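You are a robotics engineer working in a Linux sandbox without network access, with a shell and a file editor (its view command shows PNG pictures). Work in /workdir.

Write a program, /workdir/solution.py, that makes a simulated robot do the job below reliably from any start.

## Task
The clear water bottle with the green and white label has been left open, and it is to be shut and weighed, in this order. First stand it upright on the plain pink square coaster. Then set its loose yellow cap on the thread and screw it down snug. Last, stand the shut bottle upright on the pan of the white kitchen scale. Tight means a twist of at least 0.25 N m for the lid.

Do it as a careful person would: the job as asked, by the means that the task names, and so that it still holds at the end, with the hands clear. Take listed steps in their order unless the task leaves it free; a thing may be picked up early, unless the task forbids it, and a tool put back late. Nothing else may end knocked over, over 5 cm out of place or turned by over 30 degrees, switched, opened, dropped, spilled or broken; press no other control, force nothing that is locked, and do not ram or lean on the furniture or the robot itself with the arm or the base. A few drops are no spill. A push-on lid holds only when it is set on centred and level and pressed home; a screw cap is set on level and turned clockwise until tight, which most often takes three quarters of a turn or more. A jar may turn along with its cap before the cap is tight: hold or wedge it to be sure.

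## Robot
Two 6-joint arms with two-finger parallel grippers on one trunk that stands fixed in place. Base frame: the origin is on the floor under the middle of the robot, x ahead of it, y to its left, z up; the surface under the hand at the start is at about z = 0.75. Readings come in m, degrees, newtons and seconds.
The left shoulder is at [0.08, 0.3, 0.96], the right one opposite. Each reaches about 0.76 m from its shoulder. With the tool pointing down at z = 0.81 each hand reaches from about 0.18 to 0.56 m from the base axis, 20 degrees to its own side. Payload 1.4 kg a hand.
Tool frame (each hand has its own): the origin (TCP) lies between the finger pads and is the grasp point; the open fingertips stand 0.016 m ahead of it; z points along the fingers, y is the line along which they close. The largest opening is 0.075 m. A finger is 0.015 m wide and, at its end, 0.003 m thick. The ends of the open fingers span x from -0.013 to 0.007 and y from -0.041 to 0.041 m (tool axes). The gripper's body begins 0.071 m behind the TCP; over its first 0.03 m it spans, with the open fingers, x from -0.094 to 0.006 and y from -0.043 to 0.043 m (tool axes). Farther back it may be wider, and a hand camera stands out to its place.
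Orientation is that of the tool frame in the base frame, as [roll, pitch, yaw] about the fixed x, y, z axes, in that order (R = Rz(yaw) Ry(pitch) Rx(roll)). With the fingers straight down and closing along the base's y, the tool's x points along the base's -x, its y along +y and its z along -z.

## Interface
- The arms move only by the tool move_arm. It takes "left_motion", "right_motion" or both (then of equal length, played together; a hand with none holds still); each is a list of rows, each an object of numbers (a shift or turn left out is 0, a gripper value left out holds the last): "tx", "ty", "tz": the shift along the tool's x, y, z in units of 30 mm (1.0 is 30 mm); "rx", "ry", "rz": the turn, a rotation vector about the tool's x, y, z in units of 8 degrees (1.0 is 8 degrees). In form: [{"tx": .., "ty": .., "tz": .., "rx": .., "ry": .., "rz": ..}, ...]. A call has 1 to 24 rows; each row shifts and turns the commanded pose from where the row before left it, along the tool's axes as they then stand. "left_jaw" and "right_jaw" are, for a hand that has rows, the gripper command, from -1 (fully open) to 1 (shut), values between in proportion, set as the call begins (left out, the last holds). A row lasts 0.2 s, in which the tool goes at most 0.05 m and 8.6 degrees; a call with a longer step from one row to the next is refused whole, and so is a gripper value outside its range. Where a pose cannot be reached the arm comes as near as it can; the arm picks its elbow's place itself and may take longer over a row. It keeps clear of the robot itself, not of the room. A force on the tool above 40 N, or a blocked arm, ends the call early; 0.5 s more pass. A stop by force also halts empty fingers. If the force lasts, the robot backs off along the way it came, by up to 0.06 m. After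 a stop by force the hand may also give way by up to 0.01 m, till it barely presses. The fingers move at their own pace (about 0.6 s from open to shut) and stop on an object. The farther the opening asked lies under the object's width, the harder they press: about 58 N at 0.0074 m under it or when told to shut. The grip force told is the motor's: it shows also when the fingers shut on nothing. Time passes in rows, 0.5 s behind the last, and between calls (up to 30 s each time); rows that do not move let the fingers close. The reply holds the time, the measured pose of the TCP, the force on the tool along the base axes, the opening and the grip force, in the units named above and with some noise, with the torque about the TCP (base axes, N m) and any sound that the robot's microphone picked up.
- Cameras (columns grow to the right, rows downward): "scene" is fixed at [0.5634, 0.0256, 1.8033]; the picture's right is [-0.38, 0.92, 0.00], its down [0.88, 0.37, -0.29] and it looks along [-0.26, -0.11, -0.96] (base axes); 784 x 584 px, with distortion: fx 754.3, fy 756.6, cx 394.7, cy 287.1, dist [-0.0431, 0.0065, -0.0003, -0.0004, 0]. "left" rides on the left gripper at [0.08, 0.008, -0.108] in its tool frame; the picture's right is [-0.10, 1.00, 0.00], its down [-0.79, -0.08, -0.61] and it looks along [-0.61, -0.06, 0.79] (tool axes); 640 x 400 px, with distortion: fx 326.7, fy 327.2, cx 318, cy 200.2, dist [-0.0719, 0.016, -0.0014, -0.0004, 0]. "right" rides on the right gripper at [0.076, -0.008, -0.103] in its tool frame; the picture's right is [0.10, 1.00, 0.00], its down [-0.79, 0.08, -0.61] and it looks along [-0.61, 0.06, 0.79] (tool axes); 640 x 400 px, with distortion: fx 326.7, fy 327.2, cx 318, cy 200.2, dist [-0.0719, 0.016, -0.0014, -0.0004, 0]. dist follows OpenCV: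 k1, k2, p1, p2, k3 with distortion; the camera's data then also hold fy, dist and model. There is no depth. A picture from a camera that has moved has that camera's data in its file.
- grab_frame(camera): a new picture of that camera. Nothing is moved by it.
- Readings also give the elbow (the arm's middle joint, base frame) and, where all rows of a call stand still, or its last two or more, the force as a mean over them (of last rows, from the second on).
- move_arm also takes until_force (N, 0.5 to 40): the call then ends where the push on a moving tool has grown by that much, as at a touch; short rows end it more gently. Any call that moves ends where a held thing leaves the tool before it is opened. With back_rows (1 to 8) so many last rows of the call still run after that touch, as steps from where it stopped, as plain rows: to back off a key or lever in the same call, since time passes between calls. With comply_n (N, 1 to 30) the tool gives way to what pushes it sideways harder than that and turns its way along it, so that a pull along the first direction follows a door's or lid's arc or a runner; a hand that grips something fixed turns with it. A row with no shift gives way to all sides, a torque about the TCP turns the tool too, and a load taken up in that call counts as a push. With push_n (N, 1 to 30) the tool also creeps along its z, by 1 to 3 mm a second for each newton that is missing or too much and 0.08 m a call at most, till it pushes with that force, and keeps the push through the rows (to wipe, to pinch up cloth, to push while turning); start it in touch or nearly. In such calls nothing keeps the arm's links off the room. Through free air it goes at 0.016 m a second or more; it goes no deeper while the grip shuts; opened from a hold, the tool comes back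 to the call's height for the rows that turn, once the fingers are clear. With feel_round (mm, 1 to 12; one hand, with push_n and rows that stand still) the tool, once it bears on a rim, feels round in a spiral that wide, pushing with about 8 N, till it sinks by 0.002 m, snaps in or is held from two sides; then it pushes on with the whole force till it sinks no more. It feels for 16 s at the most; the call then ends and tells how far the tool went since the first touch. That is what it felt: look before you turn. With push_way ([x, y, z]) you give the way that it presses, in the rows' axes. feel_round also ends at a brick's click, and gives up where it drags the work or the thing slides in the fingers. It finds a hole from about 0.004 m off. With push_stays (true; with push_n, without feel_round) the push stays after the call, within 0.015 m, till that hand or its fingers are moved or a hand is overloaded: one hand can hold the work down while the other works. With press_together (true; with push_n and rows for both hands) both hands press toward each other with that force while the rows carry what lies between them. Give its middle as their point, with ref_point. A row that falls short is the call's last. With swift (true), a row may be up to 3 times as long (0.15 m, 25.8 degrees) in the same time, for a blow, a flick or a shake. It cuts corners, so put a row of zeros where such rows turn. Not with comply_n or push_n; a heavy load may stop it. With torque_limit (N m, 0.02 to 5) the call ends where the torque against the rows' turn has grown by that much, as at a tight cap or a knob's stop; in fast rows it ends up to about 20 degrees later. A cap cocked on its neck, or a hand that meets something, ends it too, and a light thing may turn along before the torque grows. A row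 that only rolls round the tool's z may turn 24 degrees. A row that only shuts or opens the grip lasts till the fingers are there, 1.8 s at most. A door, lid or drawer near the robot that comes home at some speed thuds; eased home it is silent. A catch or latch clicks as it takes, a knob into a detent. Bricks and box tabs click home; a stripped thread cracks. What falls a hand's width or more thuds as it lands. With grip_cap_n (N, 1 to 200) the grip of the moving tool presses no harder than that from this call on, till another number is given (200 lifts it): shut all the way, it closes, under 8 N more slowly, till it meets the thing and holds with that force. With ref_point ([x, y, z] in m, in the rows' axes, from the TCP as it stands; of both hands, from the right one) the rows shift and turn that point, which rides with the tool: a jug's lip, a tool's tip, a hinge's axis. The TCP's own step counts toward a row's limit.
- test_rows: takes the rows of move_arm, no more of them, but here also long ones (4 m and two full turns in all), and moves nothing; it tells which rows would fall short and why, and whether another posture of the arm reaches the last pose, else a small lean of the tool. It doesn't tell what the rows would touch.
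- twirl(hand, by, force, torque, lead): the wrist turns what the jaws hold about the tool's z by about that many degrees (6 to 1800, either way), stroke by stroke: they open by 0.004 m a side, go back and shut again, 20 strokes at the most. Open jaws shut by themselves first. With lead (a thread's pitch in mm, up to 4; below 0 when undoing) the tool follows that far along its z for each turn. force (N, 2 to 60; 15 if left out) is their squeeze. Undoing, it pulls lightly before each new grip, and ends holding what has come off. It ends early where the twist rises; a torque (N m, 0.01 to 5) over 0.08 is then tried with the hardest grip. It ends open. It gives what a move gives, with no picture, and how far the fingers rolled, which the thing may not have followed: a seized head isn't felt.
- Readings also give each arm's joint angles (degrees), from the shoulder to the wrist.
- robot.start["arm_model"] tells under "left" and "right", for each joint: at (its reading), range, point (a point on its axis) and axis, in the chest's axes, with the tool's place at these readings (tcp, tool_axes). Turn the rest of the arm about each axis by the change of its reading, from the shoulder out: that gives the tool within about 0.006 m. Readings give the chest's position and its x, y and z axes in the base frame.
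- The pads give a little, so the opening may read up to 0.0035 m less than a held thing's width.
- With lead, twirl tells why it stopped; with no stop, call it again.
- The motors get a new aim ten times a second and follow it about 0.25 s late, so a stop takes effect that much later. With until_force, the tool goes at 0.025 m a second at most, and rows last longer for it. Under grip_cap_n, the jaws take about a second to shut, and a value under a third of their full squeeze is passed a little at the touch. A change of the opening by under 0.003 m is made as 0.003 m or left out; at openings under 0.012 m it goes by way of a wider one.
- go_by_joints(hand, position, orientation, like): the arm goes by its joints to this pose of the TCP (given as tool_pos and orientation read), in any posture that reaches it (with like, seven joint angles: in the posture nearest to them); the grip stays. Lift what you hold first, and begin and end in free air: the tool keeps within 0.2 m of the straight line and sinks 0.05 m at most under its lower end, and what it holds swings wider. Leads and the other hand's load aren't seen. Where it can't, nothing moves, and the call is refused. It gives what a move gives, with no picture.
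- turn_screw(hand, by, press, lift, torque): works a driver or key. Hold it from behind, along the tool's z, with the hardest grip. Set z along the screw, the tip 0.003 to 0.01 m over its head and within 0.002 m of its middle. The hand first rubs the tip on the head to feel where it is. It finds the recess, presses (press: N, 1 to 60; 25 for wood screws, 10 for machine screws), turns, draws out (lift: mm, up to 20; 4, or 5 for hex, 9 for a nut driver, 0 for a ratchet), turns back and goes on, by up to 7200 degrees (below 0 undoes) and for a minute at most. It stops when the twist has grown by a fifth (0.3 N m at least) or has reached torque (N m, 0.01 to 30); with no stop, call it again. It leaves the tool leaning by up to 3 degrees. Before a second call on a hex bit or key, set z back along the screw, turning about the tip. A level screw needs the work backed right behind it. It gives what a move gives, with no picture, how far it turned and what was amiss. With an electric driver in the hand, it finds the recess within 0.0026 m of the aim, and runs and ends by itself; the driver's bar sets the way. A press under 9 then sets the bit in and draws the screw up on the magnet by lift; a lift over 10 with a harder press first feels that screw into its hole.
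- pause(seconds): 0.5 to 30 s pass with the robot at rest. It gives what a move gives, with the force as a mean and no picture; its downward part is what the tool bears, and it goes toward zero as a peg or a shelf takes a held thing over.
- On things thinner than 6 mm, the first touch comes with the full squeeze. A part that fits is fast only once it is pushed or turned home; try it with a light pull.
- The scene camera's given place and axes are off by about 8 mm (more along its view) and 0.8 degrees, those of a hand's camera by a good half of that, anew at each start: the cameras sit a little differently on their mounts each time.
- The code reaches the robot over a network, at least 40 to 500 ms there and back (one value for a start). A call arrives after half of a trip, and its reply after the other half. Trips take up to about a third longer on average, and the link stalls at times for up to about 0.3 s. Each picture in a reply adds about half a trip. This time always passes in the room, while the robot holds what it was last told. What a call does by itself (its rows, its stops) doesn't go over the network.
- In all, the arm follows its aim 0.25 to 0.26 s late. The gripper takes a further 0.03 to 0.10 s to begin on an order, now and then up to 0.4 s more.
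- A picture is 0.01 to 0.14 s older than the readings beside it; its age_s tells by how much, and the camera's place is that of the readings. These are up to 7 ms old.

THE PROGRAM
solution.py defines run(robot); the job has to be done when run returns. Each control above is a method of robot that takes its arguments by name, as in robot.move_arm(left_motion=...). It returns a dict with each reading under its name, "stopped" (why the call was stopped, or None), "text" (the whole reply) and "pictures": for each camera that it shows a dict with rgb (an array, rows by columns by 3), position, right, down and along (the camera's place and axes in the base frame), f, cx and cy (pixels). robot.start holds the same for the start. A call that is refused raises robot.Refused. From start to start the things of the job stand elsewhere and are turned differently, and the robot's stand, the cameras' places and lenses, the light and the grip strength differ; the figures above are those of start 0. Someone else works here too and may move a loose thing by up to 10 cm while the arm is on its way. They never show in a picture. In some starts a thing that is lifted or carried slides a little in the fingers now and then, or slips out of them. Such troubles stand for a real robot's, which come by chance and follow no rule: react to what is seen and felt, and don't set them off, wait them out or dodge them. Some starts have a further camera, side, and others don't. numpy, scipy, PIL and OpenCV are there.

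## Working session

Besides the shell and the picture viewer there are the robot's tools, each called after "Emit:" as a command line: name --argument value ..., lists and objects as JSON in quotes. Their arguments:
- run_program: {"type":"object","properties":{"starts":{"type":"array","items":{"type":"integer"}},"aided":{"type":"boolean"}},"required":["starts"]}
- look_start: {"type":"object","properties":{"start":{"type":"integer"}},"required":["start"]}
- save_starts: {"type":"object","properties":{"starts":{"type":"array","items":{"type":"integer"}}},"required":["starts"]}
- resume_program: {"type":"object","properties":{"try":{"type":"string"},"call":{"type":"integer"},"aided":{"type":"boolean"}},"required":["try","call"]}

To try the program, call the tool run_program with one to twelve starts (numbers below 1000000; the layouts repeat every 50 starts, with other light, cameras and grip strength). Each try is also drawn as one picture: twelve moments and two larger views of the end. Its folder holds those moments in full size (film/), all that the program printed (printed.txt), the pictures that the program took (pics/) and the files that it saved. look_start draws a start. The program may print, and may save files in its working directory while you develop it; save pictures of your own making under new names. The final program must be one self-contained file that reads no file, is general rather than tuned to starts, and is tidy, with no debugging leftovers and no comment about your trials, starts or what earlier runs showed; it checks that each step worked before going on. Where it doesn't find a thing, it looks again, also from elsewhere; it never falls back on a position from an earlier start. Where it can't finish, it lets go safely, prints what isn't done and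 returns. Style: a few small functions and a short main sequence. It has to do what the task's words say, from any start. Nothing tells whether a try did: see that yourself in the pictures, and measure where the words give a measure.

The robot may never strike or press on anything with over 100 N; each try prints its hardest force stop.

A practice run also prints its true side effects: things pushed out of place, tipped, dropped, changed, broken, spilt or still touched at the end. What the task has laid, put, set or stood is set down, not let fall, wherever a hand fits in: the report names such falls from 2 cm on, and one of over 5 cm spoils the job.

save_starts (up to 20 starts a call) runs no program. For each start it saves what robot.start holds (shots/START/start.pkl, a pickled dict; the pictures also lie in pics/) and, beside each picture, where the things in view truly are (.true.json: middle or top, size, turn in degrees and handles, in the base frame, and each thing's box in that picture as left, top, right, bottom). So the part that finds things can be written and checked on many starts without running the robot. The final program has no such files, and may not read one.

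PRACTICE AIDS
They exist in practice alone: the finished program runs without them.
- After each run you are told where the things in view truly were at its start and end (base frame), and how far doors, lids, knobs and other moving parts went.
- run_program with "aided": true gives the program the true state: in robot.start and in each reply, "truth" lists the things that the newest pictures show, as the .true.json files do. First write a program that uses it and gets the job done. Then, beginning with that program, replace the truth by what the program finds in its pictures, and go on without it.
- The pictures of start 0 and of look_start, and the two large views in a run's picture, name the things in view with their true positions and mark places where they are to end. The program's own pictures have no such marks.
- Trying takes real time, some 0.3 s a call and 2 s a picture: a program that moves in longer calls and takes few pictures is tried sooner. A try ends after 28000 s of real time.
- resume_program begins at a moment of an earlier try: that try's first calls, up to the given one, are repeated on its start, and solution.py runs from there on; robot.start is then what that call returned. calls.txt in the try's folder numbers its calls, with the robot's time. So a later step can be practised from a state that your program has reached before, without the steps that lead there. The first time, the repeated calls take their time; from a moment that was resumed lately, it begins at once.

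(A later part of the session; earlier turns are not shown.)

View /tmp/m.png

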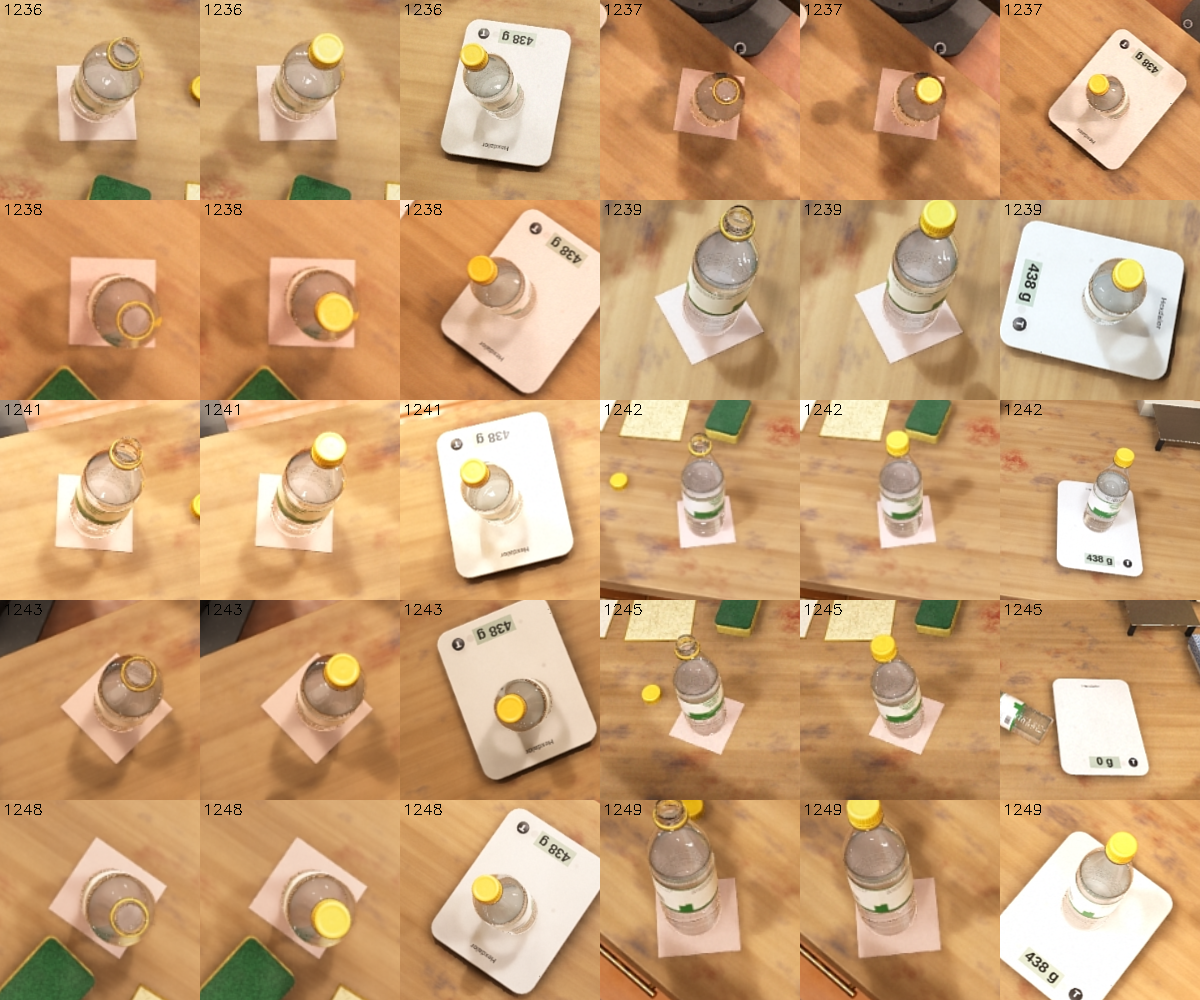

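```bash
cd /workdir; python3 -m py_compile solution.py && echo compiles; grep -nE "open\(|imwrite|imread|pickle|truth|np\.load|np\.save|DEBUG|debug|TODO|trial|start [0-9]|run [0-9]|print\(|time\.sleep|^import|^from" solution.py; echo; sed -n '/^def run/,$p' solution.py; echo; grep -n "torque" solution.py
```

```text
compiles
6:import time
7:from collections import namedtuple
8:from contextlib import suppress
10:import cv2
11:import numpy as np
12:from scipy.spatial.transform import Rotation
479:        time.sleep(0.25)
937:            print(f"Trouble: {trouble}")
941:    print("Not done:", ", ".join(steps[job.steps_done:]))

def run(robot):
    job = Job(robot)
    job.left.find_lens()
    job.right.find_lens()
    for _ in range(ROUNDS):
        try:
            let_go(job)
            return work(job)
        except (Trouble, robot.Refused) as trouble:
            print(f"Trouble: {trouble}")
    with suppress(Trouble, robot.Refused):
        let_go(job)
    steps = "stand the bottle on the coaster", "screw the cap on", "stand the bottle on the scale"
    print("Not done:", ", ".join(steps[job.steps_done:]))

855:            if arm.read("torque")[2] > TIGHT:
```

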